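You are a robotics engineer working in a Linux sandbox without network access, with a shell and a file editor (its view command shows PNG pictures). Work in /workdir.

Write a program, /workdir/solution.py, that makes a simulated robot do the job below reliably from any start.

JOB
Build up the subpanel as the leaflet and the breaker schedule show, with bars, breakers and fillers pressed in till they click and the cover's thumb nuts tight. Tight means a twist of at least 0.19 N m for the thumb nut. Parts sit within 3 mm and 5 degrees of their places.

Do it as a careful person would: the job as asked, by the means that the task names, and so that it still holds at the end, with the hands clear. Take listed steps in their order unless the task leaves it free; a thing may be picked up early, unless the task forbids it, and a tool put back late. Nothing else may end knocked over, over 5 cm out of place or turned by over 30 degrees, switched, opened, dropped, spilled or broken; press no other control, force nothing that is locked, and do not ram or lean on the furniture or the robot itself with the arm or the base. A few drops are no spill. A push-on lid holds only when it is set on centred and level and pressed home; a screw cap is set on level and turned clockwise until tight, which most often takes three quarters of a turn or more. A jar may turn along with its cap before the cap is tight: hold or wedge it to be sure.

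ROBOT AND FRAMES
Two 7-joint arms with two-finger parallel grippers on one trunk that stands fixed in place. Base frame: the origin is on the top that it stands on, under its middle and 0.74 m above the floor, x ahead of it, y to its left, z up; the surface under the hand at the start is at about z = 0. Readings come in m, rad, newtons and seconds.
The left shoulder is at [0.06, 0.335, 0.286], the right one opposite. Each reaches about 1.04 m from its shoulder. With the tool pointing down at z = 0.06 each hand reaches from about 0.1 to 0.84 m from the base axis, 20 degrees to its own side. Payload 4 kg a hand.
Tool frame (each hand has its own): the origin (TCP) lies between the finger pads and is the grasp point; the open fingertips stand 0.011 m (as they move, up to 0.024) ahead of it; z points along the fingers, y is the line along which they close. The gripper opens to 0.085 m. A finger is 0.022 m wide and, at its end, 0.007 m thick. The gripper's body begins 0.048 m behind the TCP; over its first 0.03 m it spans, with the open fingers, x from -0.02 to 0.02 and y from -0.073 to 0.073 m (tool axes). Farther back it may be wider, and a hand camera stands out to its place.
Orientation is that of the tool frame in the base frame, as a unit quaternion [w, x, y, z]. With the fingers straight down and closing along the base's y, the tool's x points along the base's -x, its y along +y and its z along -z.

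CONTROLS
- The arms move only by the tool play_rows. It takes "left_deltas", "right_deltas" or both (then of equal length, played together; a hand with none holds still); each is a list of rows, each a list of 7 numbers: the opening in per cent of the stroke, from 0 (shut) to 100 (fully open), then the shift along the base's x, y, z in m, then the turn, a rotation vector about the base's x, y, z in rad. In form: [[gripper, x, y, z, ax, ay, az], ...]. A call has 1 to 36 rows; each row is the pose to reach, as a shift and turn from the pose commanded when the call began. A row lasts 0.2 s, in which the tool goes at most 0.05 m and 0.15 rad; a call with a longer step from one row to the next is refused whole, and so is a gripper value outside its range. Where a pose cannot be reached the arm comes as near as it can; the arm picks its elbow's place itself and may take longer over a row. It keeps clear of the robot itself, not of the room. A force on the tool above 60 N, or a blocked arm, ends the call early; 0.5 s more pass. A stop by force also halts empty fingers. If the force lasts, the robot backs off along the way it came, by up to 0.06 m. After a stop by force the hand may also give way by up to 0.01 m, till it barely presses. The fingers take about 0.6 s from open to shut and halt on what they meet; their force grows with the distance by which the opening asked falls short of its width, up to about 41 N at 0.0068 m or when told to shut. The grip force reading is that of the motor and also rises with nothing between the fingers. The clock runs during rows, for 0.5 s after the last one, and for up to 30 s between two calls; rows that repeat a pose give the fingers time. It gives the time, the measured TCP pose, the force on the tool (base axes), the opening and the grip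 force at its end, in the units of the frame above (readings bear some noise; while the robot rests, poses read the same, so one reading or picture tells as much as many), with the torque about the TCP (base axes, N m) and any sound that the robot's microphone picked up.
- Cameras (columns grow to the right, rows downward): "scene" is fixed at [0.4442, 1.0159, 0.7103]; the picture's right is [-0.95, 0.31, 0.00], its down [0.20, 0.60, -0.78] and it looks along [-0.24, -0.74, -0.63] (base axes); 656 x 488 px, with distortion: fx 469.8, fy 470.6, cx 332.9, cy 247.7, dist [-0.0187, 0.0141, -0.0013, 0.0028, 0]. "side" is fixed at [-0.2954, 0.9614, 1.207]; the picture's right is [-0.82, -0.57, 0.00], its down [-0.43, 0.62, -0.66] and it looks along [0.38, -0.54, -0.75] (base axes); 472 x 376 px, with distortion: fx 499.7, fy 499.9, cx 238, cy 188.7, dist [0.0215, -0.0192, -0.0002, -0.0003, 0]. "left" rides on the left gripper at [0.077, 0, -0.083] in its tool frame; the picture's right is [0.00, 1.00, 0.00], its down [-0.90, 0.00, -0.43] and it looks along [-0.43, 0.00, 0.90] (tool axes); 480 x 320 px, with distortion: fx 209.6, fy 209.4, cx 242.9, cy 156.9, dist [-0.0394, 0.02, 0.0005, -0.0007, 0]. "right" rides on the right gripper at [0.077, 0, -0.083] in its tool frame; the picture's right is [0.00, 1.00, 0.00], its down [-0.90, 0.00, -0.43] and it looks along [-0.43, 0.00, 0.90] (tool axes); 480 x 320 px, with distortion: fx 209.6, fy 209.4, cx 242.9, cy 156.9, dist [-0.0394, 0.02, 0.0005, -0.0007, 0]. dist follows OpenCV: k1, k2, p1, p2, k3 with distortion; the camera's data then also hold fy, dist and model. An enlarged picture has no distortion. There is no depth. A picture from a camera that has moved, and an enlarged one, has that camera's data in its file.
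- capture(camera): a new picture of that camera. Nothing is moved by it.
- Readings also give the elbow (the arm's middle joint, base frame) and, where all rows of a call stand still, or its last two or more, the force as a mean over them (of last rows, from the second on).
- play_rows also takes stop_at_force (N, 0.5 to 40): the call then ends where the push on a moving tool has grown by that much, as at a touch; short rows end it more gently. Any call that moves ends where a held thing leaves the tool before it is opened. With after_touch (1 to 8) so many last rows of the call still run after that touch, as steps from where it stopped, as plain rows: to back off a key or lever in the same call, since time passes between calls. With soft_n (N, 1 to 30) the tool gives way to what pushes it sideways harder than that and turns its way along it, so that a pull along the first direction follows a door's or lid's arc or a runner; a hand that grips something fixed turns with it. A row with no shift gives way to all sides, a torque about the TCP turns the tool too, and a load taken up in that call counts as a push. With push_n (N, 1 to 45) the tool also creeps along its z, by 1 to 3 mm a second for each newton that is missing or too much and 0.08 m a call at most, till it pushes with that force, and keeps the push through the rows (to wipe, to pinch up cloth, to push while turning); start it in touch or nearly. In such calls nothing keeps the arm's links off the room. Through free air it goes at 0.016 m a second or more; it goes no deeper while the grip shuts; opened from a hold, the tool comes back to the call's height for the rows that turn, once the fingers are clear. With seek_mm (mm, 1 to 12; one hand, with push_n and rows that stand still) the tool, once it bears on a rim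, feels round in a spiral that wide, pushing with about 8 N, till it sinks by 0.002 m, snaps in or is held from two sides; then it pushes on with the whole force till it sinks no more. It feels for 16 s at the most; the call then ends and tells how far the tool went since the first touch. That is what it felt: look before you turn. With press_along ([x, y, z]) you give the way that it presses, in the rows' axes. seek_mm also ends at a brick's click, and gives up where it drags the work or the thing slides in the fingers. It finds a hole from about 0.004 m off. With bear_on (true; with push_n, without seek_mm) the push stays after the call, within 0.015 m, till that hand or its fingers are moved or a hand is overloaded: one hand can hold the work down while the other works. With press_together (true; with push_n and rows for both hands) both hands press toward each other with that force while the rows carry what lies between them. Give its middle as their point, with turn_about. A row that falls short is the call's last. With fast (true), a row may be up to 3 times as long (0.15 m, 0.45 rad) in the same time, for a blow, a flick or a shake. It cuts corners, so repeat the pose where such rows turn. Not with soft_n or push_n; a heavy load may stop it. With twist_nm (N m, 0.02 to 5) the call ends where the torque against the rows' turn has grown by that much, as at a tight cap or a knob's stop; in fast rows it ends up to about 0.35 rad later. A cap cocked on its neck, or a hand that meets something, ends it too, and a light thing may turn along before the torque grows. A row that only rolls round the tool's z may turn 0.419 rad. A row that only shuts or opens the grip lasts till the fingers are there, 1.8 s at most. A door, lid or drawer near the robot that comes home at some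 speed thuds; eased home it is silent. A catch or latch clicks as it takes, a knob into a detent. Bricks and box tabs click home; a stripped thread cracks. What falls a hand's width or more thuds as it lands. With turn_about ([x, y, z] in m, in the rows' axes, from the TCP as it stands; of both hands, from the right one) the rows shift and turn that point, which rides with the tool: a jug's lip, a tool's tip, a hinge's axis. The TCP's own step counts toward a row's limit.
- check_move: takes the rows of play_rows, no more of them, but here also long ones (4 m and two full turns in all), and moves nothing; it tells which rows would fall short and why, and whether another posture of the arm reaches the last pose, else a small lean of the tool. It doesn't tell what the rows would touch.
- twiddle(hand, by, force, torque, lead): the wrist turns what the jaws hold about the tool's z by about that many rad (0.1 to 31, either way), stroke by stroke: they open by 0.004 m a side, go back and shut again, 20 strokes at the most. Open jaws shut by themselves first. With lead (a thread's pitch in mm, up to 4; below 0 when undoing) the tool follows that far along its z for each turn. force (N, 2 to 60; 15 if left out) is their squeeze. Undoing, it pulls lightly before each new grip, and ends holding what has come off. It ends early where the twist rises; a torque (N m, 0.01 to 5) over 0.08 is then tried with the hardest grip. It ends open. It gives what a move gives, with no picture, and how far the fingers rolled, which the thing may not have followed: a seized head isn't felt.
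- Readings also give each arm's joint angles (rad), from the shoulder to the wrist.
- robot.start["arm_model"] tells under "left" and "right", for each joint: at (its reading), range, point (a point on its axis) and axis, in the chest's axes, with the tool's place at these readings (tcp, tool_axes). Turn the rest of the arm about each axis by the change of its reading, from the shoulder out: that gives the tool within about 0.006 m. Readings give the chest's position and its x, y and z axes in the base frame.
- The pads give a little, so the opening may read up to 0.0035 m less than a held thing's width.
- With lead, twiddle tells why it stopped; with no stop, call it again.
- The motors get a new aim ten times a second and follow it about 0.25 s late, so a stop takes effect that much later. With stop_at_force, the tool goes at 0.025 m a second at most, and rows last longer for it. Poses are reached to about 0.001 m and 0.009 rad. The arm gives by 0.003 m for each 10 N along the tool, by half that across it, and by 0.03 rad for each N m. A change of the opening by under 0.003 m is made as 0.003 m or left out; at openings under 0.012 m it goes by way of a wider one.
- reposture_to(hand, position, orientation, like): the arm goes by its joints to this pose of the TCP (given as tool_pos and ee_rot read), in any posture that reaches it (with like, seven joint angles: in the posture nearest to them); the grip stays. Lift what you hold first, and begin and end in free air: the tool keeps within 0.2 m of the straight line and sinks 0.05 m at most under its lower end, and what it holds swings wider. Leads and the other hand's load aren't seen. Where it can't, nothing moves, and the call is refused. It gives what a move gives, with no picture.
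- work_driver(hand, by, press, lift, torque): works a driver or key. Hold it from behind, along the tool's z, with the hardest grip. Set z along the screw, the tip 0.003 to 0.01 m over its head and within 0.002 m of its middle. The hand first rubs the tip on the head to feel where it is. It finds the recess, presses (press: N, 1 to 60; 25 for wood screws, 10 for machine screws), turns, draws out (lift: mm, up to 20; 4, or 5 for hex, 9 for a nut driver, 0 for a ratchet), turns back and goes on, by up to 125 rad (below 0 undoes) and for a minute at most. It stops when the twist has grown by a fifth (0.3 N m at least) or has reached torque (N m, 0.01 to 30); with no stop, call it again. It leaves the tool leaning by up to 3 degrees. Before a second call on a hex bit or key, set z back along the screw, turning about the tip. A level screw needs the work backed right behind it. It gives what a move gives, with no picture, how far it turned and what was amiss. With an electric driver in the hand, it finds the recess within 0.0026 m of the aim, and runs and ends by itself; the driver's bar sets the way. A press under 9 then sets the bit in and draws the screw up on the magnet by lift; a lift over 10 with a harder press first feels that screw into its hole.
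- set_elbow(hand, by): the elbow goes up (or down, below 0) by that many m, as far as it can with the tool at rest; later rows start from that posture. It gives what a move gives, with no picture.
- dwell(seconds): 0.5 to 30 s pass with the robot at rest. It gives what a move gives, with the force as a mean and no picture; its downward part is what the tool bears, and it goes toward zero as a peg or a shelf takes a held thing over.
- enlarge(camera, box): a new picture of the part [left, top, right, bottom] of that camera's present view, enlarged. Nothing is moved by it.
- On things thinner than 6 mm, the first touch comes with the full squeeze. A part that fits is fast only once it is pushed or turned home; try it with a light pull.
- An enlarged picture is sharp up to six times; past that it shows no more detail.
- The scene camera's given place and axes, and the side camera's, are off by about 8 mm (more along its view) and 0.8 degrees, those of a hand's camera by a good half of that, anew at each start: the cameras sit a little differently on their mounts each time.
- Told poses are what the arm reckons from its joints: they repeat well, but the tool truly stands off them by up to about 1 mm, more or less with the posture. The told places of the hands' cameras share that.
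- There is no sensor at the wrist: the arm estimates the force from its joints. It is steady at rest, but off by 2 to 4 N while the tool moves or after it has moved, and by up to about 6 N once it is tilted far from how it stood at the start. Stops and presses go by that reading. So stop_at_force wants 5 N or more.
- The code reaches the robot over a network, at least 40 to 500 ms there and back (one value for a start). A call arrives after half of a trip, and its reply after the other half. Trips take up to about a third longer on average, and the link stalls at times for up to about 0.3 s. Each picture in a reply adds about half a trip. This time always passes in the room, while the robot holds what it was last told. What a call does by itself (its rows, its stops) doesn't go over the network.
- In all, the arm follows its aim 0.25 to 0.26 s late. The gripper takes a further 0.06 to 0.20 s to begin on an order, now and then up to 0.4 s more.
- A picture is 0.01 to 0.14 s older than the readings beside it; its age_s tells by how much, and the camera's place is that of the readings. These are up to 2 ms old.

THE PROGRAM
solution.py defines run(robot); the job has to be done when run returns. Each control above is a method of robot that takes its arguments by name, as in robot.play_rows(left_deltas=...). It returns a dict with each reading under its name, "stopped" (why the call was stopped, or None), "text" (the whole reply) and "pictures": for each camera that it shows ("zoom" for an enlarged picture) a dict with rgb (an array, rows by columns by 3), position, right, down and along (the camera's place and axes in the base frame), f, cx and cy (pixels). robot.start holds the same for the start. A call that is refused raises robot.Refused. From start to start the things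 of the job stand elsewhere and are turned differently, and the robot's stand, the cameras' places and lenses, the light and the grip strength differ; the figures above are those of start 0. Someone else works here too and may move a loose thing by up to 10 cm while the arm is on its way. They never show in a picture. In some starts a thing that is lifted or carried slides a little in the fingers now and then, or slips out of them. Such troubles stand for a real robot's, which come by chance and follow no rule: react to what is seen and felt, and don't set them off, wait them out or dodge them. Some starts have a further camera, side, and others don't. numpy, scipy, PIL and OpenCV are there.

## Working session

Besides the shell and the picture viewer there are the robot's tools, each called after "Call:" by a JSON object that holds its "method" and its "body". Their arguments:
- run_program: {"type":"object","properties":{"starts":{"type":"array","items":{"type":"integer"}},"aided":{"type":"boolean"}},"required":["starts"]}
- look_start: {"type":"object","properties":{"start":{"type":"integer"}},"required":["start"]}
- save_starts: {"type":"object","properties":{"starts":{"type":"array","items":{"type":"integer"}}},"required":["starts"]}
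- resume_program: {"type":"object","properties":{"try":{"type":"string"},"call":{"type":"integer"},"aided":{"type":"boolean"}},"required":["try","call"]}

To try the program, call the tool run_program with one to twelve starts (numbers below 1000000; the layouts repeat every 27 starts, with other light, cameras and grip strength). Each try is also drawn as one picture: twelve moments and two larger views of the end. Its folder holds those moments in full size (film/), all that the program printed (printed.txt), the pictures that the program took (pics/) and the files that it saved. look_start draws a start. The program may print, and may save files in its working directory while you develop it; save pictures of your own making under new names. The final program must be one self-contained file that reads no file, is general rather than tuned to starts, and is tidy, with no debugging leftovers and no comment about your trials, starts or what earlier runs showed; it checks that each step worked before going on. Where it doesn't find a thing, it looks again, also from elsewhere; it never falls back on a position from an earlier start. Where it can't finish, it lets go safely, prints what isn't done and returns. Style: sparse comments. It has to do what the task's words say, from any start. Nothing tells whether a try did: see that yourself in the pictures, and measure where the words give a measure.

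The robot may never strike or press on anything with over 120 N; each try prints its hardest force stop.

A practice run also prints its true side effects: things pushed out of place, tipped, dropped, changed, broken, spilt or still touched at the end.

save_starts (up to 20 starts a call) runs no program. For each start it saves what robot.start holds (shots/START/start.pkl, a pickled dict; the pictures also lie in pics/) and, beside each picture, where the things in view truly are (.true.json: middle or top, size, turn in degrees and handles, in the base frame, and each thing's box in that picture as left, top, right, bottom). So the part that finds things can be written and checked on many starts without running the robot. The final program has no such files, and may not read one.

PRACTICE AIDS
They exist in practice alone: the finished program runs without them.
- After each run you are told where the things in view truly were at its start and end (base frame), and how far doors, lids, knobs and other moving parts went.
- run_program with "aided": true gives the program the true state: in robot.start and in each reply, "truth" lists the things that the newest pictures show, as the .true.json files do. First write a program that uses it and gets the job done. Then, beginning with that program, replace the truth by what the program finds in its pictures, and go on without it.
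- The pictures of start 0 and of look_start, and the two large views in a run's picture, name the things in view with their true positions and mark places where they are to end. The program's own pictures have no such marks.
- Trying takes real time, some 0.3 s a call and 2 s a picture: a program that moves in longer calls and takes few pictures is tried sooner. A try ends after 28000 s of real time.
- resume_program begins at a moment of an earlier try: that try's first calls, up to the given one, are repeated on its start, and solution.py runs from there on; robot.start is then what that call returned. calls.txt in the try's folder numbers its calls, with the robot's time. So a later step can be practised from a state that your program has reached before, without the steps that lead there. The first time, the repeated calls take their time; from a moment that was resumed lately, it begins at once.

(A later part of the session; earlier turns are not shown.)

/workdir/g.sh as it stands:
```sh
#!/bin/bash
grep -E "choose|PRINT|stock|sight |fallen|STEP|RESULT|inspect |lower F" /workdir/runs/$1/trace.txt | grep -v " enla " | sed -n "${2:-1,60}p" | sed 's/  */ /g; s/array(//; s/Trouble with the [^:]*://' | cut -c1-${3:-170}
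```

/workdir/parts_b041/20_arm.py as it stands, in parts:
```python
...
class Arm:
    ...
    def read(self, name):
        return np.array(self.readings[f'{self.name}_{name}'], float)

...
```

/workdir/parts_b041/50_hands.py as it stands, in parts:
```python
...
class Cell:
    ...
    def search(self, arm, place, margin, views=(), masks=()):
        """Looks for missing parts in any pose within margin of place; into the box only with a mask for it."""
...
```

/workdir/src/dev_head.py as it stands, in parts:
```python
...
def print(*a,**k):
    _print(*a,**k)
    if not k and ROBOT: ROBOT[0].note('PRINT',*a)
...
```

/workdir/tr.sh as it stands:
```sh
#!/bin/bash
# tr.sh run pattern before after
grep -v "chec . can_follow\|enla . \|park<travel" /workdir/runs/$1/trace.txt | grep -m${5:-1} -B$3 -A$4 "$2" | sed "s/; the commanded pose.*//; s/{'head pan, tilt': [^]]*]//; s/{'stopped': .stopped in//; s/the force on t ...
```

View /workdir/v/a.png

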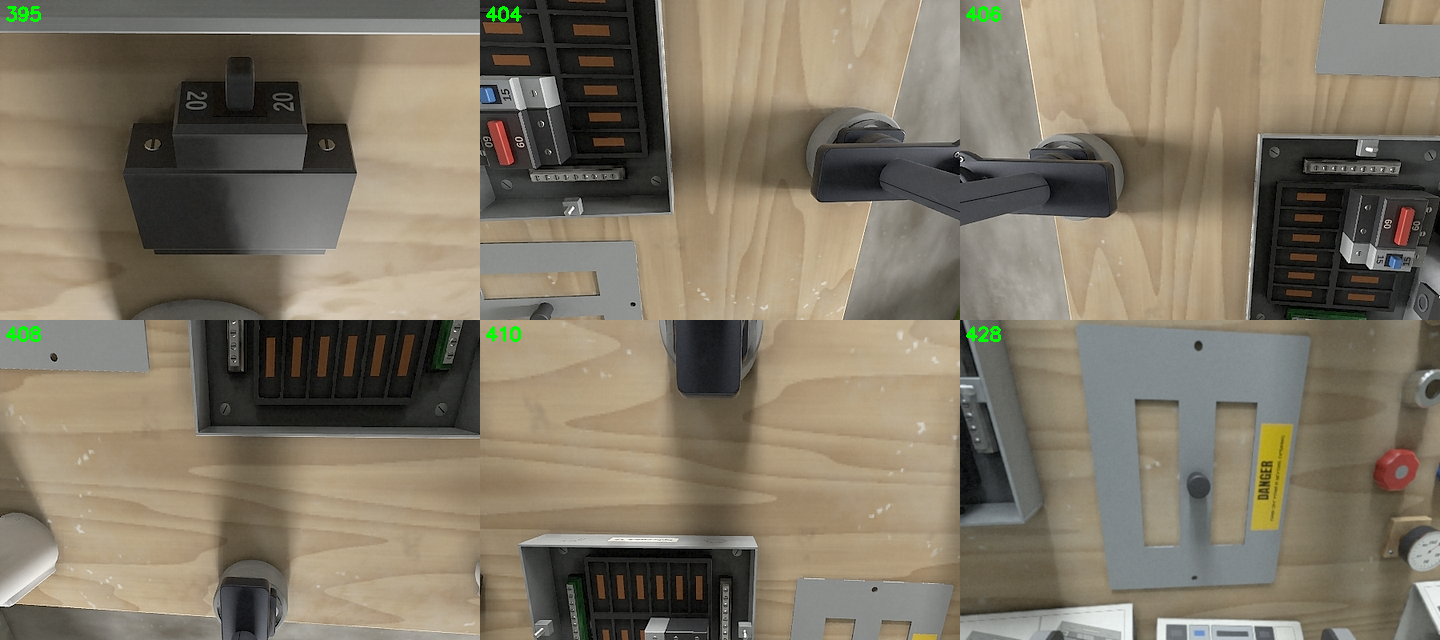

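```bash
cd /workdir && cat > src/t50.py <<'E'
import glob,re,sys,numpy as np
rows=[]
for d in sorted(glob.glob('/workdir/runs/0[234]*')):
    try: T=open(d+'/trace.txt').read().split('\n')
    except: continue
    for i,l in enumerate(T):
        if 'slipped out' in l and 'PRINT' in l:
            name=re.search(r'the (.*): the (.*) slipped',l); 
            if not name: continue
            name=name.group(2)
            j=i-1
            while j>0 and not (' play ' in T[j] and 'let_go' not in T[j] and 'set_grip' not in T[j]): j-=1
            p=np.array(re.search(r'p\[([^\]]*)\]',T[j]).group(1).split(),float)
            k=j-1
            while k>0 and not ' play ' in T[k]: k-=1
            w=re.search(r' w([\d.]+)',T[k]).group(1); p0=np.array(re.search(r'p\[([^\]]*)\]',T[k]).group(1).split(),float)
            q=None
            for m in T[i:]:
                if 'STEP' in m: break
                g=re.search(r"choose \('"+name+r"', array\(\[([^\]]*)\]",m)
                if g: q=np.array([float(x) for x in g.group(1).split(',')])*1000; break
            th=sum(x.split("'heard'")[-1].count('thud') for x in T[j:i] if 'heard' in x)
            fn=T[j].split()[4]
            rows.append((name,d.split('/')[-1],w,fn,p0.round(),p.round(),q,None if q is None else round(float(np.linalg.norm((q-p)[:2]))),th))
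for r in sorted(rows,key=lambda r:(float(r[2]),r[7] or 0)): print(*r)
print(len(rows))
E
python3 src/t50.py
```

```text
neutral bar 027_start70 7.9 feel<lower<seat [ 343. -482.  139.] [ 343. -483.  106.] None None 0
neutral bar 027_start70 7.9 rise<pick<bring [ 226. -169.   44.] [ 226. -169.  114.] [ 200. -150.   10.] 32 0
neutral bar 032_start129 8.0 feel<lower<seat [ 295. -432.  141.] [ 294. -431.   67.] None None 0
neutral bar 041_start250 8.0 travel<reach<lower [346. 197. 142.] [344. 218. 141.] [330. 140.  30.] 79 0
ground bar 031_start119 8.0 travel<reach<lower [ 175. -130.  143.] [ 270. -184.  143.] [ 180. -160.   10.] 93 1
ground bar 040_start222 8.0 travel<reach<lower [ 200. -155.  144.] [ 281. -201.  143.] [ 190. -180.   10.] 93 1
neutral bar 034_start140 8.1 travel<reach<lower [ 358. -225.  145.] [ 322. -261.  144.] [ 440. -210.   10.] 129 0
cable entry 034_start147 13.1 travel<reach<lower [ 163. -144.  141.] [ 366. -186.  141.] [ 450. -130.   10.] 101 1
cable entry 028_start37 13.2 _fake<travel<reach [243. -72. 139.] [ 342. -202.  138.] [ 300. -140.   20.] 75 1
cable entry 038_start201 13.2 travel<reach<lower [ 164. -144.  141.] [ 365. -187.  141.] [ 500. -190.   10.] 135 1
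cable entry 027_start49 13.2 travel<reach<lower [197. -46. 138.] [ 375. -188.  138.] [400. 140.  10.] 329 1
cable entry 020_start15 13.3 rise<pick<bring [248. -72.  42.] [248. -72. 106.] [240. -70.  20.] 8 0
cable entry 038_start199 13.3 travel<reach<lower [246. -73. 138.] [ 351. -221.  137.] [ 350. -200.   10.] 21 1
cable entry 039_start211 13.3 travel<reach<lower [ 171. -672.  139.] [ 414. -451.  137.] [ 410. -430.   30.] 22 0
cable entry 038_start199 13.3 travel<reach<lower [ 124. -816.  139.] [ 323. -580.  137.] [ 280. -590.   30.] 44 0
cable entry 038_start193 13.3 travel<reach<lower [ 195. -163.  142.] [ 423. -331.  141.] [ 490. -320.   10.] 68 1
cable entry 031_start129 13.3 travel<reach<lower [ 101. -646.  139.] [ 293. -573.  138.] [ 390. -510.   20.] 115 0
cable entry 022_start25 13.3 travel<reach<set_down [138. 410. 132.] [248. 261. 191.] [120. 280.  10.] 130 1
cable entry 023_start36 13.3 travel<reach<lower [248.  58. 139.] [ 422. -229.  138.] [80. 40. 20.] 436 0
cover 040_start219 23.5 rise<pick<bring [ 352. -155.   34.] [ 352. -155.  124.] [ 350. -160.   20.] 5 0
cover 031_start124 23.6 rise<pick<bring [ 403. -306.   31.] [ 404. -306.  129.] [ 400. -300.   10.] 7 0
cover 030_start100 23.6 travel<reach<lower [ 347. -263.  132.] [ 342. -407.  135.] [ 350. -350.   60.] 58 0
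cover 041_start255 23.7 rise<pick<bring [420. -50.  32.] [419. -48. 108.] [420. -50.  20.] 2 0
neutral bar 034_start143 23.9 rise<pick<bring [100. -92.  28.] [100. -92. 118.] [  90. -100.   10.] 13 0
thumb nut 041_start258 23.9 travel<reach<lower [ 632. -694.  128.] [ 329. -406.  136.] [ 390. -440.   10.] 70 1
neutral bar 023_start32 24.0 travel<reach<hand_over [384.  14. 239.] [383.  14. 156.] None None 0
thumb nut 028_start37 24.0 _fake<rise<pick [ 225. -410.  100.] [ 226. -411.  111.] None None 0
ground bar 032_start115 24.0 rise<pick<bring [145. 173.  28.] [146. 172. 107.] [150. 160.  10.] 13 0
ground bar 030_start100 24.0 rise<pick<bring [ 426. -675.   30.] [ 426. -675.  130.] [ 440. -700.   10.] 28 0
neutral bar 034_start161 24.0 travel<reach<hand_over [274. 549. 128.] [323. 460. 132.] [280. 480.  10.] 47 1
ground bar 041_start247 24.0 rise<pick<bring [ 159. -677.   28.] [ 159. -677.  127.] [ 140. -720.   10.] 47 0
ground bar 037_start162 24.0 rise<pick<bring [490. -60.  28.] [490. -60. 128.] [540. -70.  10.] 51 0
ground bar 030_start100 24.0 travel<reach<hand_over [ 436. -675.  127.] [ 437. -326.  139.] [ 420. -270.   10.] 58 1
thumb nut 034_start140 24.1 rise<pick<bring [ 337. -168.   30.] [ 337. -168.  130.] [ 340. -170.   10.] 4 0
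thumb nut 032_start132 24.1 rise<pick<bring [ 289. -336.   29.] [ 289. -336.  124.] [ 290. -340.   10.] 5 0
ground bar 032_start132 24.1 rise<pick<bring [ 527. -282.   27.] [ 528. -282.  106.] [ 530. -260.   10.] 22 0
neutral bar 037_start168 24.1 rise<pick<bring [ 110. -192.   30.] [ 110. -192.  110.] [  90. -210.   10.] 27 0
neutral bar 026_start46 24.1 rise<pick<bring [  83. -142.   28.] [  83. -142.  129.] [  50. -100.   10.] 53 0
neutral bar 032_start132 24.1 travel<reach<hand_over [327. 583. 127.] [384. 276. 140.] [360. 350.  10.] 78 1
neutral bar 034_start140 24.1 travel<reach<hand_over [384.  14. 239.] [384.  14. 156.] [320. -50.  10.] 90 0
neutral bar 033_start109 24.4 travel<reach<set_down [302.  -2. 148.] [204.  15. 132.] None None 0
thumb nut 040_start219 24.4 travel<reach<lower [ 365. -216.  129.] [ 317. -271.  135.] [ 320. -270.   10.] 3 1
thumb nut 041_start250 24.4 rise<pick<bring [  92. -242.   30.] [  92. -243.  129.] [ 160. -200.   10.] 80 0
thumb nut 026_start46 24.9 rise<pick<bring [ 270. -410.   96.] [ 270. -409.  158.] [ 270. -410.   70.] 1 0
thumb nut 026_start46 25.2 rise<pick<bring [ 270. -410.   95.] [ 270. -411.  159.] [ 270. -410.   70.] 1 0
thumb nut 028_start37 25.2 _fake<rise<pick [ 224. -407.  101.] [ 224. -407.  155.] [ 220. -410.   80.] 5 0
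thumb nut 028_start37 25.2 _fake<rise<pick [ 224. -407.  102.] [ 225. -407.  149.] [ 220. -410.   80.] 5 0
thumb nut 028_start37 25.2 _fake<rise<pick [ 224. -408.  102.] [ 225. -408.  147.] [ 220. -410.   80.] 6 0
thumb nut 026_start46 25.5 rise<pick<bring [ 270. -411.   96.] [ 270. -411.  155.] None None 0
thumb nut 028_start37 25.5 _fake<rise<pick [ 225. -410.  100.] [ 224. -410.  152.] [ 220. -410.   80.] 5 0
thumb nut 041_start250 25.6 rise<pick<bring [  92. -242.   29.] [  92. -242.   94.] [  90. -250.   10.] 8 0
thumb nut 031_start119 25.8 rise<pick<bring [ 360. -858.   28.] [ 359. -859.  103.] [ 360. -860.   10.] 2 0
thumb nut 040_start227 25.9 travel<reach<lower [ 359. -859.  127.] [ 274. -413.  136.] [ 300. -440.   70.] 37 0
thumb nut 037_start167 25.9 feel<set_down<bring [ 361. -169.  100.] [ 361. -169.   75.] [ 200. -770.   10.] 622 0
thumb nut 040_start238 26.0 travel<reach<set_down [  88. -453.  128.] [ 349. -168.  128.] [ 340. -170.   10.] 9 1
thumb nut 030_start100 26.0 travel<reach<lower [ 370. -903.  128.] [ 314. -750.  134.] [ 320. -780.   10.] 30 1
thumb nut 026_start46 26.1 rise<pick<bring [ 270. -416.   96.] [ 270. -415.  158.] [ 270. -410.   70.] 5 0
thumb nut 026_start46 26.1 rise<pick<bring [ 270. -416.   95.] [ 269. -416.  150.] [ 270. -410.   70.] 6 0
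neutral bar 033_start117 29.6 travel<reach<drop [117. 654. 300.] [342. -88. 152.] None None 0
neutral bar 034_start152 29.6 travel<reach<lower [117. 655. 300.] [331.  10. 158.] None None 1
neutral bar 040_start219 29.7 travel<reach<set_down [116. 655. 300.] [ 419. -169.  153.] [420. -50.  10.] 119 1
filler 032_start132 29.9 travel<reach<lower [ 389. -110.  133.] [382. -37. 134.] [380. -50.  10.] 13 1
ground bar 023_start42 30.0 travel<reach<lower [122. 684. 300.] [ 345. -374.  140.] None None 0
filler 030_start100 30.0 travel<reach<lower [ 110. -756.  132.] [ 236. -680.  133.] [ 220. -700.   10.] 26 1
neutral bar 034_start140 30.0 travel<reach<lower [118. 655. 300.] [ 343. -218.  147.] [ 330. -180.   10.] 40 0
neutral bar 034_start140 30.0 travel<reach<lower [ 118. -654.  300.] [387. -33. 155.] [350. -60.  10.] 45 1
filler 041_start247 30.1 travel<reach<lower [ 310. -799.  133.] [ 324. -742.  161.] [ 320. -760.   10.] 18 0
cable entry 038_start193 37.8 untwist<travel<reach [ 202. -168.  240.] [ 201. -168.  135.] [ 200. -170.   20.] 2 0
cable entry 038_start211 38.1 rise<pick<bring [ 187. -337.   44.] [ 186. -337.  119.] [ 170. -340.   10.] 17 0
cable entry 038_start211 38.5 rise<pick<bring [ 173. -333.   32.] [ 173. -332.  132.] [ 130. -100.   20.] 236 0
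30 A breaker 040_start222 39.9 rise<pick<bring [ 316. -696.   68.] [ 316. -696.  152.] [ 320. -690.   40.] 7 0
30 A breaker 030_start60 39.9 travel<reach<set_down [ 301. -696.  169.] [ 302. -696.  240.] [ 310. -700.   40.] 9 1
20 A breaker 031_start119 39.9 rise<pick<bring [  52. -888.   68.] [  51. -888.  149.] [  60. -890.   40.] 9 0
30 A breaker 031_start119 39.9 rise<pick<bring [ 244. -745.   68.] [ 243. -746.  168.] [ 230. -740.   40.] 14 0
20 A breaker 031_start119 39.9 rise<pick<bring [ 220. -792.   68.] [ 220. -792.  167.] [ 220. -760.   10.] 32 0
10 A breaker 020_start20 39.9 rise<pick<bring [ 323. -534.   28.] [ 323. -533.  122.] [ 340. -500.   10.] 38 0
20 A breaker 038_start205 39.9 rise<pick<bring [ 293. -792.   68.] [ 293. -791.  152.] [ 250. -790.   10.] 43 0
10 A breaker 020_start14 39.9 rise<pick<bring [ 269. -144.   68.] [ 269. -143.  154.] [ 240. -180.   10.] 47 0
15 A breaker 038_start202 39.9 travel<reach<lower [294. -96. 169.] [296. -66. 197.] [ 260. -100.   10.] 50 1
20 A breaker 034_start161 40.0 rise<pick<bring [ 169. -120.   68.] [ 169. -120.  167.] [ 170. -120.   40.] 1 0
60 A breaker 041_start250 40.0 feel<lower<seat [359. 171. 167.] [359. 171. 101.] [360. 170.  50.] 1 0
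15 A breaker 040_start216 40.0 rise<pick<bring [ 220. -168.   70.] [ 220. -167.  169.] [ 220. -170.   40.] 3 0
10 A breaker 041_start247 40.0 rise<pick<bring [ 147. -817.   68.] [ 148. -817.  142.] [ 150. -820.   40.] 4 0
30 A breaker 034_start144 40.0 rise<pick<bring [ 359. -506.   71.] [ 359. -505.  151.] [ 360. -500.   40.] 5 0
60 A breaker 041_start248 40.0 rise<pick<bring [148. -24.  67.] [148. -24. 148.] [150. -20.  40.] 5 0
20 A breaker 030_start100 40.0 rise<pick<bring [ 388. -745.   68.] [ 387. -744.  157.] [ 390. -750.   40.] 6 0
15 A breaker 032_start115 40.0 rise<pick<bring [ 173. -143.   68.] [ 173. -144.  138.] [ 170. -150.   40.] 6 0
30 A breaker 037_start168 40.0 rise<pick<bring [ 316. -696.   68.] [ 315. -696.  167.] [ 320. -700.   40.] 7 0
20 A breaker 032_start115 40.0 rise<pick<bring [186. -60.  27.] [186. -60. 127.] [180. -50.  10.] 11 0
10 A breaker 040_start237 40.0 rise<pick<bring [ 290. -796.   68.] [ 290. -796.  168.] [ 280. -790.   40.] 11 0
20 A breaker 038_start201 40.0 rise<pick<bring [ 358. -593.   26.] [ 358. -594.  126.] [ 370. -590.   10.] 12 0
15 A breaker 023_start27 40.0 rise<pick<bring [ 220. -167.   68.] [ 220. -168.  164.] [ 200. -180.   10.] 24 0
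15 A breaker 023_start34 40.0 rise<pick<bring [148. -48.  69.] [148. -48. 159.] [170. -60.  10.] 25 0
20 A breaker 023_start34 40.0 rise<pick<bring [222. -71.  68.] [222. -72. 168.] [250. -80.  10.] 29 0
20 A breaker 037_start168 40.0 rise<pick<bring [ 184. -602.   75.] [ 184. -602.  176.] [ 190. -630.   40.] 29 0
30 A breaker 041_start250 40.0 travel<reach<lower [316. -97. 168.] [299.  66. 198.] [270.  70.  50.] 29 0
20 A breaker 023_start34 40.0 rise<pick<bring [172. 178.  68.] [172. 177. 144.] [200. 190.  10.] 30 0
20 A breaker 038_start201 40.0 rise<pick<bring [ 270. -600.   68.] [ 270. -600.  153.] [ 270. -570.   10.] 30 0
60 A breaker 041_start250 40.0 rise<pick<bring [ 329. -242.   36.] [ 329. -243.  111.] [ 330. -210.   30.] 33 0
20 A breaker 023_start34 40.0 travel<reach<lower [102. 193. 168.] [204. 175. 168.] [170. 180.  40.] 35 1
20 A breaker 034_start161 40.0 rise<pick<bring [256. -88.  27.] [256. -88. 126.] [ 270. -120.   10.] 35 0
15 A breaker 034_start155 40.0 rise<pick<bring [ 462. -621.   71.] [ 463. -620.  147.] [ 490. -590.   10.] 40 0
15 A breaker 026_start46 40.0 rise<pick<bring [ 388. -745.   68.] [ 388. -744.  147.] [ 350. -760.   10.] 41 0
20 A breaker 034_start144 40.0 rise<pick<bring [ 509. -572.   70.] [ 510. -573.  170.] [ 540. -540.   10.] 45 0
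60 A breaker 040_start238 40.0 rise<pick<bring [ 508. -650.   68.] [ 507. -650.  168.] [ 490. -600.   40.] 52 1
20 A breaker 032_start115 40.0 travel<reach<set_down [ 230. -121.  128.] [215. -49. 140.] [170. -90.  10.] 61 1
15 A breaker 041_start244 40.0 travel<reach<lower [173. 168. 168.] [232. 125. 197.] [240. 200.  10.] 76 1
15 A breaker 041_start247 40.0 rise<pick<bring [ 149. -816.   68.] [ 148. -816.  168.] [ 150. -740.   40.] 76 0
20 A breaker 041_start248 40.0 travel<reach<lower [ 126. -816.  168.] [ 340. -602.  197.] [ 270. -560.   10.] 82 0
20 A breaker 030_start100 40.0 travel<reach<lower [ 340. -745.  167.] [ 323. -721.  197.] [ 350. -840.   10.] 123 1
15 A breaker 041_start252 40.0 travel<reach<lower [ 151. -213.  171.] [ 217. -215.  171.] [ 100. -150.   10.] 134 1
20 A breaker 034_start161 40.0 rise<pick<bring [ 76. 145.  68.] [ 76. 144. 167.] [ 170. -120.   10.] 281 0
10 A breaker 041_start252 40.0 travel<reach<lower [ 268. -578.  168.] [ 360. -403.  168.] [ 210. -660.   10.] 298 0
15 A breaker 023_start45 40.0 travel<reach<lower [ 197. -793.  168.] [ 344. -590.  197.] [  390. -1010.    10.] 422 0
15 A breaker 023_start34 40.0 travel<reach<lower [ 171. -146.  169.] [360. 133. 168.] [ 330. -330.   10.] 464 0
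60 A breaker 041_start258 40.1 rise<pick<bring [ 478. -292.   68.] [ 478. -292.  162.] [ 480. -290.   40.] 3 0
60 A breaker 041_start258 40.1 rise<pick<bring [ 483. -288.   68.] [ 483. -288.  162.] [ 480. -290.   40.] 4 0
30 A breaker 038_start190 40.1 travel<reach<lower [ 451. -291.  168.] [ 388. -171.  197.] [ 380. -160.   70.] 14 0
15 A breaker 037_start173 40.1 rise<pick<bring [ 245. -744.   69.] [ 244. -744.  149.] [ 250. -760.   40.] 17 0
30 A breaker 037_start162 40.1 rise<pick<bring [387. -73.  68.] [387. -73. 169.] [370. -60.  40.] 21 0
60 A breaker 038_start190 40.1 rise<pick<bring [ 163. -249.   36.] [ 162. -249.  116.] [ 150. -230.   30.] 23 0
20 A breaker 037_start162 40.1 rise<pick<bring [ 556. -194.   68.] [ 556. -193.  148.] [ 540. -210.   40.] 24 0
10 A breaker 034_start143 40.1 rise<pick<bring [220. 119.  69.] [220. 119. 148.] [260. 140.  10.] 45 0
20 A breaker 034_start147 40.1 rise<pick<bring [ 314. -601.   68.] [ 315. -601.  167.] [ 500. -260.   10.] 388 1
10 A breaker 038_start193 40.2 travel<reach<lower [ 338. -721.  168.] [ 351. -676.  196.] [ 350. -690.   40.] 14 1
20 A breaker 038_start193 40.2 feel<set_down<bring [ 197. -743.  100.] [ 196. -743.   49.] [ 230. -760.   10.] 39 0
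10 A breaker 037_start162 40.3 travel<reach<lower [457. -72. 169.] [456. -71. 176.] [380. -60.  10.] 77 0
15 A breaker 030_start60 44.8 feel<set_down<bring [ 425. -738.   98.] [ 425. -738.   57.] [ 410. -690.   10.] 51 0
15 A breaker 040_start222 45.1 rise<pick<bring [ 257. -925.   27.] [ 256. -925.  126.] [ 510. -940.   10.] 254 0
30 A breaker 041_start250 50.0 travel<reach<set_down [258.  69. 166.] [118. 124. 153.] [130. 120.  40.] 13 1
30 A breaker 037_start168 59.9 travel<reach<set_down [ 365. -941.  131.] [ 324. -788.  132.] [ 360. -800.   30.] 38 0
10 A breaker 028_start37 60.0 _fake<rise<pick [ 139. -949.   26.] [ 140. -949.  110.] [ 160. -950.   10.] 20 0
15 A breaker 040_start237 60.1 rise<pick<bring [ 426. -943.   23.] [ 426. -943.   98.] [ 430. -960.   10.] 17 0
15 A breaker 041_start255 60.2 travel<reach<set_down [ 467. -484.  127.] [ 321. -582.  125.] [ 320. -600.   10.] 18 1
15 A breaker 041_start258 73.5 feel<set_down<bring [ 490. -520.  105.] [ 490. -520.  104.] [ 480. -530.   40.] 14 0
60 A breaker 032_start111 75.9 rise<pick<bring [ 232. -775.   31.] [ 232. -775.  132.] [ 230. -780.   30.] 5 0
20 A breaker 034_start140 75.9 rise<pick<bring [ 489. -574.   21.] [ 489. -573.  106.] [ 490. -580.   10.] 7 0
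20 A breaker 034_start161 75.9 feel<set_down<bring [206. -96.  92.] [205. -96.  50.] [220. -90.  10.] 16 0
10 A breaker 041_start248 75.9 rise<pick<bring [ 379. -729.   21.] [ 378. -729.  121.] [ 380. -710.   10.] 19 0
20 A breaker 020_start14 75.9 travel<reach<set_down [108. 188. 240.] [108. 188. 133.] [ 60. 220.  10.] 58 1
20 A breaker 032_start115 75.9 travel<reach<set_down [ 180. -144.  134.] [ 180. -144.  239.] [ 240. -210.   10.] 89 1
20 A breaker 020_start14 75.9 travel<reach<set_down [ 243. -288.  121.] [ 309. -254.  124.] [ 220. -180.   10.] 116 0
20 A breaker 040_start219 75.9 travel<reach<set_down [  80. -469.  121.] [ 422. -700.  132.] [ 310. -670.   40.] 116 1
20 A breaker 030_start60 76.0 rise<pick<bring [ 579. -795.   21.] [ 579. -796.  111.] [ 580. -800.   10.] 4 0
15 A breaker 038_start193 76.0 travel<reach<set_down [  64. -882.  121.] [ 138. -703.  121.] [ 140. -700.   10.] 4 1
60 A breaker 037_start173 76.0 rise<pick<bring [ 442. -574.   33.] [ 442. -574.  133.] [ 440. -580.   30.] 6 0
30 A breaker 038_start199 76.0 rise<pick<bring [ 275. -915.   30.] [ 276. -915.  107.] [ 280. -920.   30.] 6 0
20 A breaker 038_start202 76.0 rise<pick<bring [ 370. -186.   20.] [ 371. -186.   95.] [ 370. -180.   10.] 6 0
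10 A breaker 040_start237 76.0 travel<reach<set_down [  37. -717.  120.] [ 284. -798.  134.] [ 290. -800.   40.] 6 1
15 A breaker 038_start202 76.0 rise<pick<bring [ 581. -244.   21.] [ 581. -243.  111.] [ 580. -250.   10.] 7 0
60 A breaker 040_start237 76.0 set_down<bring<install [ 434. -702.  134.] [ 433. -702.  128.] [ 440. -700.   40.] 7 0
10 A breaker 038_start193 76.0 untwist<travel<reach [ 333. -724.  240.] [ 333. -724.  135.] [ 340. -720.   40.] 8 1
10 A breaker 041_start252 76.0 rise<pick<bring [ 319. -561.   22.] [ 320. -561.  120.] [ 310. -560.   10.] 10 0
20 A breaker 023_start27 76.0 rise<pick<bring [ 568. -143.   21.] [ 568. -143.  101.] [ 580. -140.   10.] 12 0
20 A breaker 038_start205 76.0 feel<set_down<bring [ 134. -649.   89.] [ 135. -649.   51.] [ 130. -660.   10.] 12 0
20 A breaker 038_start190 76.0 rise<pick<bring [ 511. -385.   21.] [ 511. -384.  120.] [ 510. -370.   10.] 15 0
10 A breaker 037_start173 76.0 travel<reach<set_down [  55. -645.  121.] [  62. -645.  121.] [  70. -630.   10.] 17 1
20 A breaker 023_start27 76.0 rise<pick<bring [ 556. -159.   21.] [ 556. -159.  115.] [ 560. -140.   10.] 20 0
20 A breaker 038_start201 76.0 travel<reach<set_down [ 259. -576.  121.] [ 257. -595.  121.] [ 270. -580.   10.] 20 1
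15 A breaker 041_start252 76.0 rise<pick<bring [ 111. -154.   22.] [ 111. -154.  101.] [  90. -160.   10.] 22 0
60 A breaker 034_start147 76.0 travel<reach<set_down [ 161. -649.  132.] [ 308. -620.  132.] [ 330. -640.   30.] 30 0
20 A breaker 031_start119 76.0 travel<reach<set_down [ 446. -449.  121.] [ 413. -546.  121.] [ 430. -520.   10.] 31 1
60 A breaker 034_start144 76.0 rise<pick<bring [ 555. -702.   32.] [ 555. -702.  131.] [ 580. -720.   30.] 31 0
10 A breaker 034_start158 76.0 rise<pick<bring [ 353. -279.   20.] [ 352. -280.  120.] [ 320. -260.   10.] 38 0
20 A breaker 040_start216 76.0 travel<reach<set_down [123. 122. 121.] [176.  69. 123.] [150. 100.  10.] 40 1
20 A breaker 030_start100 76.0 rise<pick<bring [ 354. -835.   21.] [ 353. -835.  122.] [ 380. -800.   10.] 45 0
20 A breaker 023_start34 76.0 travel<reach<set_down [126. 120. 121.] [ 37. 192. 178.] [ 90. 190.  10.] 53 1
20 A breaker 038_start190 76.0 travel<reach<set_down [ 509. -369.  120.] [ 462. -289.  150.] [ 490. -350.   10.] 67 1
20 A breaker 040_start237 76.0 travel<reach<set_down [ 477. -844.  121.] [ 274. -822.  121.] [ 320. -870.   10.] 67 0
30 A breaker 040_start237 76.0 travel<reach<set_down [  288. -1005.   130.] [ 286. -784.  134.] [ 290. -890.   30.] 106 0
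20 A breaker 041_start256 76.0 travel<reach<set_down [ 372. -186.  121.] [453. -76. 132.] [350. -50.  10.] 106 1
20 A breaker 040_start216 76.0 feel<set_down<bring [ 419. -100.  104.] [ 421. -100.   66.] [510. -40.  10.] 107 0
20 A breaker 038_start193 76.0 travel<reach<set_down [ 214. -861.  120.] [ 221. -827.  129.] [ 360. -740.   10.] 164 0
15 A breaker 038_start205 76.0 travel<reach<set_down [ 123. -648.  122.] [ 333. -796.  132.] [ 500. -780.   10.] 168 0
10 A breaker 034_start158 76.0 travel<reach<set_down [ 321. -255.  120.] [ 475. -158.  132.] [ 210. -250.   20.] 280 1
20 A breaker 041_start244 76.0 travel<reach<set_down [146. -25. 120.] [167.  92. 128.] [ 290. -350.   10.] 458 3
15 A breaker 034_start158 76.0 rise<pick<bring [ 502. -418.   21.] [ 502. -418.  117.] [130. -30.  10.] 538 0
20 A breaker 020_start15 76.2 travel<reach<set_down [ 110. -581.  121.] [ 272. -558.  121.] [ 270. -560.   10.] 3 1
10 A breaker 020_start15 76.2 travel<reach<set_down [ 300. -595.  122.] [ 306. -680.  126.] [ 310. -710.   10.] 30 0
179
```

```bash
cd /workdir && grep -n "RELEASE\|PLAY" parts/*.py | head -20; ./tr.sh 041_start251 "does not go into" 48 45
```

```text
parts/40_plan.py:5:PLAY, RELEASE = 0.009, 0.006
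parts/40_plan.py:7:Grasp = namedtuple('Grasp', 'tool width play skew', defaults=(PLAY, np.eye(4)))
parts/40_plan.py:67:                play = 0.02 if twist.any() else PLAY
parts/40_plan.py:151:                if self.table.admits(hand_on(grasp.width, RELEASE), goal @ grasp.tool):
parts/40_plan.py:193:            options.append((ease * (1 - 6 * lever) * (0.6 if grasp.play > PLAY else 1), arm, grasp))
parts/50_hands.py:22:        arm.set_grip(load.width + RELEASE)
parts/70_build.py:63:                arm.set_grip(grasp.width + RELEASE)
parts/70_build.py:86:            arm.set_grip(load.width + PLAY)
510 1010s repo r reposture<untwist<travel p[227.2 119.9 240. ] F[ 1. -2. -0.] w76.0 
511 1012s play r untwist<travel<reach p[227.6 120.9 132.9] F[ 2. -1. -0.] w76.0 
 load moved [-1.8 -1. 0.7 0. 0.2 0.3] True 
514 1013s play r set_down<bring<install p[227.3 119.7 105.2] F[ 2. -2. 1.] w76.0 
515 1017s play r feel<set_down<bring p[227.2 120.9 38.1] F[ 1. -3. 1.] w76.0 
516 1018s play r feel<set_down<bring p[227. 121.3 37.6] F[ 2. -3. 6.] w76.0 
517 1020s play r set_grip<let_go<set_down p[227. 121.3 37.6] F[ 3. -2. 3.] w82.4 
518 1021s play r rise<set_down<bring p[227.1 121.2 134.9] F[ 2. -3. 0.] w82.4 
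 choose ('30 A breaker', array([0.22, 0.12, 0.04]), 'seat', 'left')
520 1028s play r untwist<travel<park p[ 117.3 -654.4 299. ] F[2. 0. 2.] w82.4 
521 1032s repo r reposture<untwist<travel p[ 117.6 -654.5 299.9] F[1. 0. 1.] w82.4 
522 1033s play r untwist<travel<park p[ 117.6 -654.9 299.9] F[ 1. -0. 1.] w82.4 
523 1040s play l travel<reach<pick p[219.5 120.1 167.2] F[-2. -1. -2.] w48.8 
 sight 30 A breaker [-0.4 1.6 0.3 -0. 0.1 -0.5] score 1.35 
526 1042s play l pick<bring<install p[220.3 121.4 138.5] F[-1. -0. -0.] w48.8 
527 1045s play l feel<pick<bring p[219. 121.4 69. ] F[ 0. -0. -0.] w48.8 
528 1047s play l set_grip<close<pick p[218.8 121.7 70.3] F[-0. 0. 5.] w40.0 
529 1049s play l rise<pick<bring p[218.5 121.4 168.6] F[-2. -1. -4.] w40.0 
530 1052s play l travel<reach<lower p[ 281.6 -279.1 168.3] F[-0. 0. -4.] w40.0 
 load moved [ 0.5 -0. 0.1 0. -0. -0. ] True 
 box moved [ 0.9 -0.9 0.4 -0. -0. -0. ] support 0.81
534 1055s play l lower<seat<bring p[ 281. -281.4 168.7] F[ 0. -0. -3.] w40.0 
535 1059s play l feel<lower<seat p[ 282.2 -279.5 90.4] F[-1. 0. -2.] w40.0 
536 1060s play l feel<lower<seat p[ 282. -280.2 86. ] F[-1. -0. -1.] w40.0 
537 1062s play l press<press_home<lower p[ 281.7 -280. 84.6] F[-6. 15. 33.] w40.0 
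538 1065s play l press<press_home<lower p[ 281.8 -280. 84.3] F[-8. 21. 43.] w40.0 
 lower False gap 0.5
539 1067s play l feel<seat<bring p[ 281.9 -280.3 85.5] F[-2. -0. 2.] w40.0 
540 1068s play l travel<reach<lower p[ 281.4 -279.2 166. ] F[-0. -0. -3.] w40.0 
 load moved [ 0.2 0. -0.4 0. -0.1 -0. ] True 
 box moved [-0.2 -0.3 0.3 -0. 0. 0. ] support 0.80
544 1070s play l lower<seat<bring p[ 281.6 -281. 169.2] F[ 0. -0. -3.] w40.0 
545 1074s play l feel<lower<seat p[ 281.6 -279.6 90.6] F[-1. -1. -2.] w40.0 
546 1075s play l feel<lower<seat p[ 281.6 -279.7 85.5] F[-0. 2. 0.] w40.0 
547 1078s play l press<press_home<lower p[ 281.6 -279.6 84.4] F[-5. 17. 33.] w40.0 
548 1080s play l press<press_home<lower p[ 281.7 -279.5 84.3] F[-7. 21. 43.] w40.0 
 lower False gap 0.6
549 1082s play l feel<seat<bring p[ 281.5 -279.7 84.9] F[-1. 2. 1.] w40.0 
550 1083s play l travel<reach<lower p[ 281.2 -279.5 166.9] F[ 0. -1. -4.] w40.0 
 load moved [ 0. -0.3 0.1 0. -0.1 -0.1] True 
 box moved [-0. 0.3 -0.1 0. 0. 0. ] support 0.79
554 1086s play l lower<seat<bring p[ 281.9 -281.4 168. ] F[-1. 1. -4.] w40.0 
555 1090s play l feel<lower<seat p[ 281.5 -279.2 90.7] F[-0. -0. -1.] w40.0 
556 1091s play l feel<lower<seat p[ 281.6 -279.4 85.4] F[-1. -0. 2.] w40.0 
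557 1094s play l press<press_home<lower p[ 281.5 -279.4 84.3] F[-5. 14. 33.] w40.0 
558 1096s play l press<press_home<lower p[ 281.6 -279.3 84.2] F[-6. 18. 43.] w40.0 
 lower False gap 0.5
559 1098s play l feel<seat<bring p[ 281.1 -279.7 85.3] F[-0. -0. 2.] w40.0 
 PRINT Trouble with the 30 A breaker: the 30 A breaker does not go into its seat
560 1102s play l travel<reach<set_down p[219.4 122.7 166.6] F[-0. -1. -3.] w40.0 
 load moved [ 0.3 0.8 0.1 0.1 -0. 0.2] True 
563 1103s play l set_down<put_down<free_hands p[220.5 121. 138.6] F[-1. -1. -3.] w40.0 
564 1107s play l feel<set_down<put_down p[220.4 120.6 71.8] F[-1. -1. -3.] w40.0 
565 1108s play l feel<set_down<put_down p[220.4 120.7 70.2] F[-2. -1. 2.] w40.0 
566 1110s play l set_grip<let_go<set_down p[220.4 120.8 70.6] F[-2. -0. -1.] w46.4 
567 1112s play l rise<set_down<put_down p[219.6 121. 169.1] F[-1. -1. -1.] w46.4 
 choose ('30 A breaker', array([0.22, 0.12, 0.04]), 'seat', 'left')
568 1113s play l travel<reach<pick p[220.7 121.4 167.7] F[-1. 0. -1.] w49.2 
 sight 30 A breaker [ 0.3 -0.6 0.1 0. 0.1 -0. ] score 1.35 
571 1114s play l pick<bring<install p[219.4 121.4 137.4] F[-0. -1. -1.] w49.2 
572 1118s play l feel<pick<bring p[220.6 120.7 68.8] F[-0. -1. 1.] w49.2 
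573 1120s play l set_grip<close<pick p[220.8 120.4 70.3] F[-1. -0. 7.] w40.0 
574 1121s play l rise<pick<bring p[219.5 121.1 168.4] F[-1. -0. -4.] w40.0 
575 1124s play l travel<reach<lower p[ 281.7 -279.8 168.2] F[-3. -0. -4.] w40.0 
 load moved [-0.3 -0.2 2.5 0. -0.1 0.3] True 
 box moved [ 0.2 -0. -0.1 0. 0. -0. ] support 0.80
579 1127s play l lower<seat<bring p[ 282.4 -280.2 171.5] F[-2. -1. -3.] w40.0 
580 1131s play l feel<lower<seat p[ 280.6 -279.1 93.4] F[-1. -1. -3.] w40.0 
581 1132s play l feel<lower<seat p[ 281.6 -279.2 86.5] F[-2. 1. -3.] w40.0 
582 1135s play l press<press_home<lower p[ 281.8 -279. 85.1] F[-7. 18. 32.] w40.0 
583 1137s play l press<press_home<lower p[ 281.8 -279. 85. ] F[-9. 23. 43.] w40.0 
 lower False gap -1.3
584 1139s play l feel<seat<bring p[ 281.8 -279.3 85.8] F[-2. 3. 2.] w40.0 
585 1140s play l travel<reach<lower p[ 281.2 -280.1 169.1] F[-2. -0. -3.] w40.0 
 load moved [ 0.1 -0.2 -0.3 0. -0.1 0. ] True 
 box moved [-0. 0. 0.1 -0. 0. -0. ] support 0.81
589 1143s play l lower<seat<bring p[ 282.3 -279.7 172.1] F[-0. 0. -2.] w40.0 
590 1147s play l feel<lower<seat p[ 280.8 -278.9 92.3] F[ 0. -1. -2.] w40.0 
591 1148s play l feel<lower<seat p[ 281.3 -279.3 86.3] F[-1. 3. -4.] w40.0 
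592 1151s play l press<press_home<lower p[ 281.7 -278.8 84.9] F[-6. 18. 32.] w40.0 
593 1153s play l press<press_home<lower p[ 281.8 -278.7 84.7] F[-8. 23. 42.] w40.0 
 lower False gap -1.5
594 1155s play l feel<seat<bring p[ 281.8 -278.8 85.4] F[-1. 2. 2.] w40.0 
595 1156s play l travel<reach<lower p[ 281.1 -279.4 168.4] F[-0. -1. -3.] w40.0 
 load moved [ 0.2 0.2 -0.7 -0. -0. 0. ] True 
 box moved [-0.2 0.1 0.1 -0. -0. -0. ] support 0.80
599 1160s play l lower<seat<bring p[ 281.5 -280.4 170.4] F[-0. -0. -4.] w40.0 
600 1164s play l feel<lower<seat p[ 280.6 -279.1 92.8] F[-0. -0. -4.] w40.0 
601 1165s play l feel<lower<seat p[ 281.4 -278.5 85.8] F[ 0. -2. -2.] w40.0 
602 1167s play l press<press_home<lower p[ 281.6 -278.4 84.5] F[-6. 15. 33.] w40.0 
603 1170s play l press<press_home<lower p[ 281.7 -278.2 84.4] F[-7. 20. 43.] w40.0 
 lower False gap -1.2
604 1172s play l feel<seat<bring p[ 281.4 -278.5 85.5] F[-2. 1. 1.] w40.0 
 PRINT Trouble with the 30 A breaker: the 30 A breaker does not go into its seat
```

```bash
cd /workdir && ./tr.sh 041_start248 "missed the thumb nut" 22 62; ./g.sh 041_start259 1,30
```

```text
809 1513s play r travel<reach<lower p[ 280.6 -310.8 138.3] F[-2. 0. 3.] w29.9 
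 load moved [-0.5 -0.5 0.5 -0. -0.1 0.3] True 
 box moved [-0.7 0.1 -0.3 0. -0. 0.1] support 0.73
813 1516s play r lower<seat<bring p[ 280.6 -308.9 138.2] F[-2. -0. 2.] w29.9 
814 1518s play r feel<lower<seat p[ 280.6 -310.4 100.8] F[-1. 1. 1.] w29.9 
815 1519s play r feel<lower<seat p[ 280.4 -310.2 95.6] F[-2. 0. 9.] w29.9 
816 1521s play r press<press_home<lower p[ 280.1 -309.5 92.3] F[-4. -0. 34.] w29.9 {'heard': 'snap'}
 lower True gap -1.2
817 1523s play r set_grip<let_go<seat p[ 280.3 -309.2 92.2] F[-1. 0. 2.] w35.6 
818 1525s play r rise<seat<bring p[ 280.4 -309.7 182.4] F[-1. 0. 0.] w35.6 
 STATE 15 at call 818
 STEP 15 thumb nut
819 1532s play r travel<view_from<look p[ 313. -412.5 305.5] F[-2. 0. -0.] w35.6 
820 1534s play r set_grip<view_from<look p[ 312.7 -412. 305.1] F[-3. 0. -0.] w85.3 
 choose ('thumb nut', array([ 0.18, -0.42, 0.01]), 'set down', 'left')
823 1551s play l travel<reach<pick p[ 188.7 -410.9 133.9] F[ 2. -0. -1.] w45.2 
 sight thumb nut [-1.4 -1.6 0.2 0. -0. 0. ] score 1.57 
826 1552s play l pick<bring<install p[ 186.5 -412.8 104.3] F[-0. 1. -1.] w45.2 
827 1556s play l feel<pick<bring p[ 186.8 -412. 33.8] F[-1. 0. -0.] w45.2 
828 1558s play l set_grip<close<pick p[ 186.6 -412.8 36.7] F[-1. -0. 3.] w0.0 
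829 1559s play l set_grip<close<pick p[ 186.7 -411.8 33.9] F[ 1. 0. -1.] w45.5 
830 1561s play l rise<pick<bring p[ 186.3 -411.5 133.9] F[-0. 1. -2.] w45.5 
 PRINT Trouble with the thumb nut: the fingers missed the thumb nut
832 1572s play r travel<view_from<look p[ 179.2 -552.8 301.6] F[-3. 0. 1.] w85.3 
834 1577s play r travel<view_from<look p[ 258.5 -465.6 317.2] F[-2. -2. 0.] w85.3 
 stock missing {} [('th', 182, -432, 7, 1.67)]
 choose ('thumb nut', array([ 0.18, -0.43, 0.01]), 'set down', 'right')
836 1592s play r travel<reach<pick p[ 181.4 -438.4 136.9] F[-1. -1. 1.] w46.0 
 sight thumb nut [-1.5 -0.1 0.1 -0. 0. -0. ] score 1.72 
839 1594s play r pick<bring<install p[ 179.3 -438.1 106.7] F[-2. -1. 1.] w46.0 
840 1598s play r feel<pick<bring p[ 179.7 -438.6 36.2] F[-2. -1. 2.] w46.0 
841 1600s play r set_grip<close<pick p[ 179.8 -438.7 36.3] F[-2. -2. 0.] w0.0 
842 1601s play r set_grip<close<pick p[ 179.8 -438.8 36.4] F[-2. -2. 0.] w45.5 
843 1602s play r rise<pick<bring p[ 179.7 -438.4 136.4] F[-3. -2. 1.] w45.5 
 PRINT Trouble with the thumb nut: the fingers missed the thumb nut
844 1606s play r travel<view_from<look p[ 226.1 -510. 317.8] F[-2. -1. 0.] w45.5 
845 1607s play r set_grip<view_from<look p[ 226.1 -510. 317.5] F[-2. -1. 1.] w85.3 
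847 1612s play r travel<view_from<look p[ 226.4 -512.8 317.2] F[-2. -1. 1.] w85.3 
 stock missing {} [('th', 182, -408, 7, 1.74)]
 choose ('thumb nut', array([ 0.18, -0.41, 0.01]), 'set down', 'right')
849 1627s play r travel<reach<pick p[ 180.7 -413.5 137.1] F[-3. -2. 2.] w45.2 
 sight thumb nut [-0. -0.2 -0.1 -0. -0. 0. ] score 1.74 
852 1628s play r pick<bring<install p[ 181.3 -414.1 106.2] F[-2. -0. 1.] w45.2 
853 1632s play r feel<pick<bring p[ 180.9 -414.3 36.8] F[-2. -1. 2.] w45.2 
854 1633s play r set_grip<close<pick p[ 181.5 -415.4 38.9] F[-2. -4. 9.] w0.0 
855 1635s play r set_grip<close<pick p[ 181.4 -415.6 38.5] F[-3. -1. 1.] w46.0 
856 1636s play r rise<pick<bring p[ 180.6 -414.2 136.7] F[-3. -2. -1.] w46.0 
 PRINT Trouble with the thumb nut: the fingers missed the thumb nut
857 1640s play r travel<view_from<look p[ 182.8 -540.7 301.8] F[-2. -1. 0.] w46.0 
858 1642s play r set_grip<view_from<look p[ 182.8 -540.7 301.7] F[-2. -1. 1.] w85.3 
860 1648s play r travel<view_from<look p[ 315.1 -409.3 302.7] F[-2. -1. 0.] w85.3 
 stock missing {} [('th', 181, -393, 7, 1.59)]
 choose ('thumb nut', array([ 0.18, -0.39, 0.01]), 'drag', 'right')
862 1681s play r travel<reach<drag p[ 180.8 -405.2 135.9] F[-3. -2. 1.] w0.0 
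 sight thumb nut [-0.4 -1.8 -0.1 0. -0. 0. ] score 1.63 
865 1682s play r drag<bring<install p[ 180.7 -406.7 105.4] F[-3. -1. 1.] w0.0 
866 1685s play r feel<drag<bring p[ 180.9 -407. 38.7] F[-3. -1. 0.] w0.0 
867 1686s play r feel<drag<bring p[ 179.5 -406. 36.1] F[-3. -1. 0.] w0.0 
868 1688s play r drag<bring<install p[ 151.1 -413.4 34.5] F[-1. -1. 8.] w0.0 
869 1690s play r rise<drag<bring p[ 150.8 -414.5 131.3] F[-4. -1. -1.] w0.0 
 choose ('thumb nut', array([ 0.15, -0.4 , 0.01]), 'set down', 'right')
870 1695s play r travel<reach<pick p[ 145.4 -413.1 127.6] F[-2. -0. 1.] w34.8 
 sight thumb nut [ 0.4 1.9 -0.4 -0. 0. 0. ] score 1.58 
873 1696s play r pick<bring<install p[ 145.2 -411.6 97.3] F[-3. -1. 0.] w34.8 
874 1700s play r feel<pick<bring p[ 145.6 -411.5 27.3] F[-3. -0. 1.] w34.8 
875 1701s play r set_grip<close<pick p[ 145.5 -411.5 27.4] F[-3. -0. 2.] w25.5 
876 1703s play r rise<pick<bring p[ 145.2 -411.9 127.2] F[-2. -0. 1.] w25.5 
877 1707s play r travel<reach<set_down p[ 351.9 -167.3 128.1] F[-2. -3. -0.] w25.5 
 load moved [ 0.6 0. 0.7 0. 0.2 -0.1] True 
880 1708s play r set_down<bring<install p[ 352.8 -169. 98.4] F[-1. -2. -2.] w25.5 
881 1712s play r feel<set_down<bring p[ 353.3 -167.8 33.2] F[-2. -2. -1.] w25.5 
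882 1713s play r feel<set_down<bring p[ 352.3 -167.1 28.2] F[-2. -2. -0.] w25.5 
883 1714s play r set_grip<let_go<set_down p[ 352.3 -167.1 28.3] F[-2. -2. 0.] w31.7 
884 1716s play r rise<set_down<bring p[ 352.8 -167.5 129. ] F[-1. -1. -1.] w31.7 
 choose ('thumb nut', array([ 0.34, -0.17, 0.01]), 'seat', 'left')
886 1730s play l travel<reach<pick p[359.1 -91.5 136.8] F[ 1. -1. -1.] w34.3 
887 1731s play l travel<reach<pick p[ 339.8 -168.7 129. ] F[1. 1. 0.] w34.3 
888 1733s play l untwist<travel<reach p[ 340. -168.5 238.8] F[0. 0. 1.] w34.3 
889 1736s repo l reposture<untwist<travel p[ 340.5 -168. 239.4] F[ 1. 1. -1.] w34.3 
890 1738s play l untwist<travel<reach p[ 339. -168.2 129.9] F[ 1. 1. -1.] w34.3 
 sight thumb nut [-1.1 -0.2 0.1 -0. 0. -0. ] score 1.64 
893 1739s play l pick<bring<install p[ 338.9 -167.9 98. ] F[-1. 1. -0.] w34.3 
894 1743s play l feel<pick<bring p[ 339.4 -168.9 30.2] F[-1. -0. -3.] w34.3 
895 1744s play l set_grip<close<pick p[ 339.3 -168.5 30. ] F[-0. 0. -3.] w23.9 
896 1746s play l rise<pick<bring p[ 339.1 -169. 130. ] F[ 1. -0. -0.] w23.9 
 STEP 0 cable entry
 choose ('cable entry', [ 0.18, -0.19, 0.02]), 'seat', 'right')
 sight cable entry [ 1.6 -1.4 -0.3 -0.1 -0.1 -0.7] score 1.81 
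 inspect True cable entry [ 0.3 0.2 -0. 0.1 0.1 -0.6] support 0.78 | seat 
 STEP 1 cable entry
 choose there is no way to take the cable entry
 PRINT  there is no way to take the cable entry
 stock missing {'cable entry': 1, 'thumb nut': 1} []
 stock missing {'cable entry': 1, 'thumb nut': 1} []
 fallen cable entry 13s not found
 fallen thumb nut 15s not found
 stock missing {'ground bar': 1} [('th', 240, -1028, 8, 1.62), ('ca', 121, -613, 7, 1.01)]
 choose ('cable entry', [ 0.12, -0.61, 0.01]), 'drag', 'right')
 sight cable entry [0. 0. 0. 0. 0. 0.] the cable entry is not where it was 
 PRINT  the cable entry is not where it was
 stock missing {'cable entry': 1, 'ground bar': 1} []
 stock missing {'cable entry': 1, 'ground bar': 1} []
 fallen cable entry 10s not found
 fallen ground bar 11s not found
 fallen cable entry 12s not found
 fallen ground bar 13s [ 4.93 -206.71 7.64] up [-1. -0. 0.04] support 0.52 
 fallen cable entry 14s not found
 stock missing {} [('ca', 404, -59, 7, 1.05)]
 choose ('cable entry', [ 0.4 , -0.06, 0.01]), 'set down', 'left')
 sight cable entry [0. 0. 0. 0. 0. 0.] the cable entry is not where it was 
 PRINT  the cable entry is not where it was
 stock missing {'cable entry': 1} []
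 stock missing {'cable entry': 1} []
 fallen cable entry 15s not found
 fallen cable entry 9s not found
```

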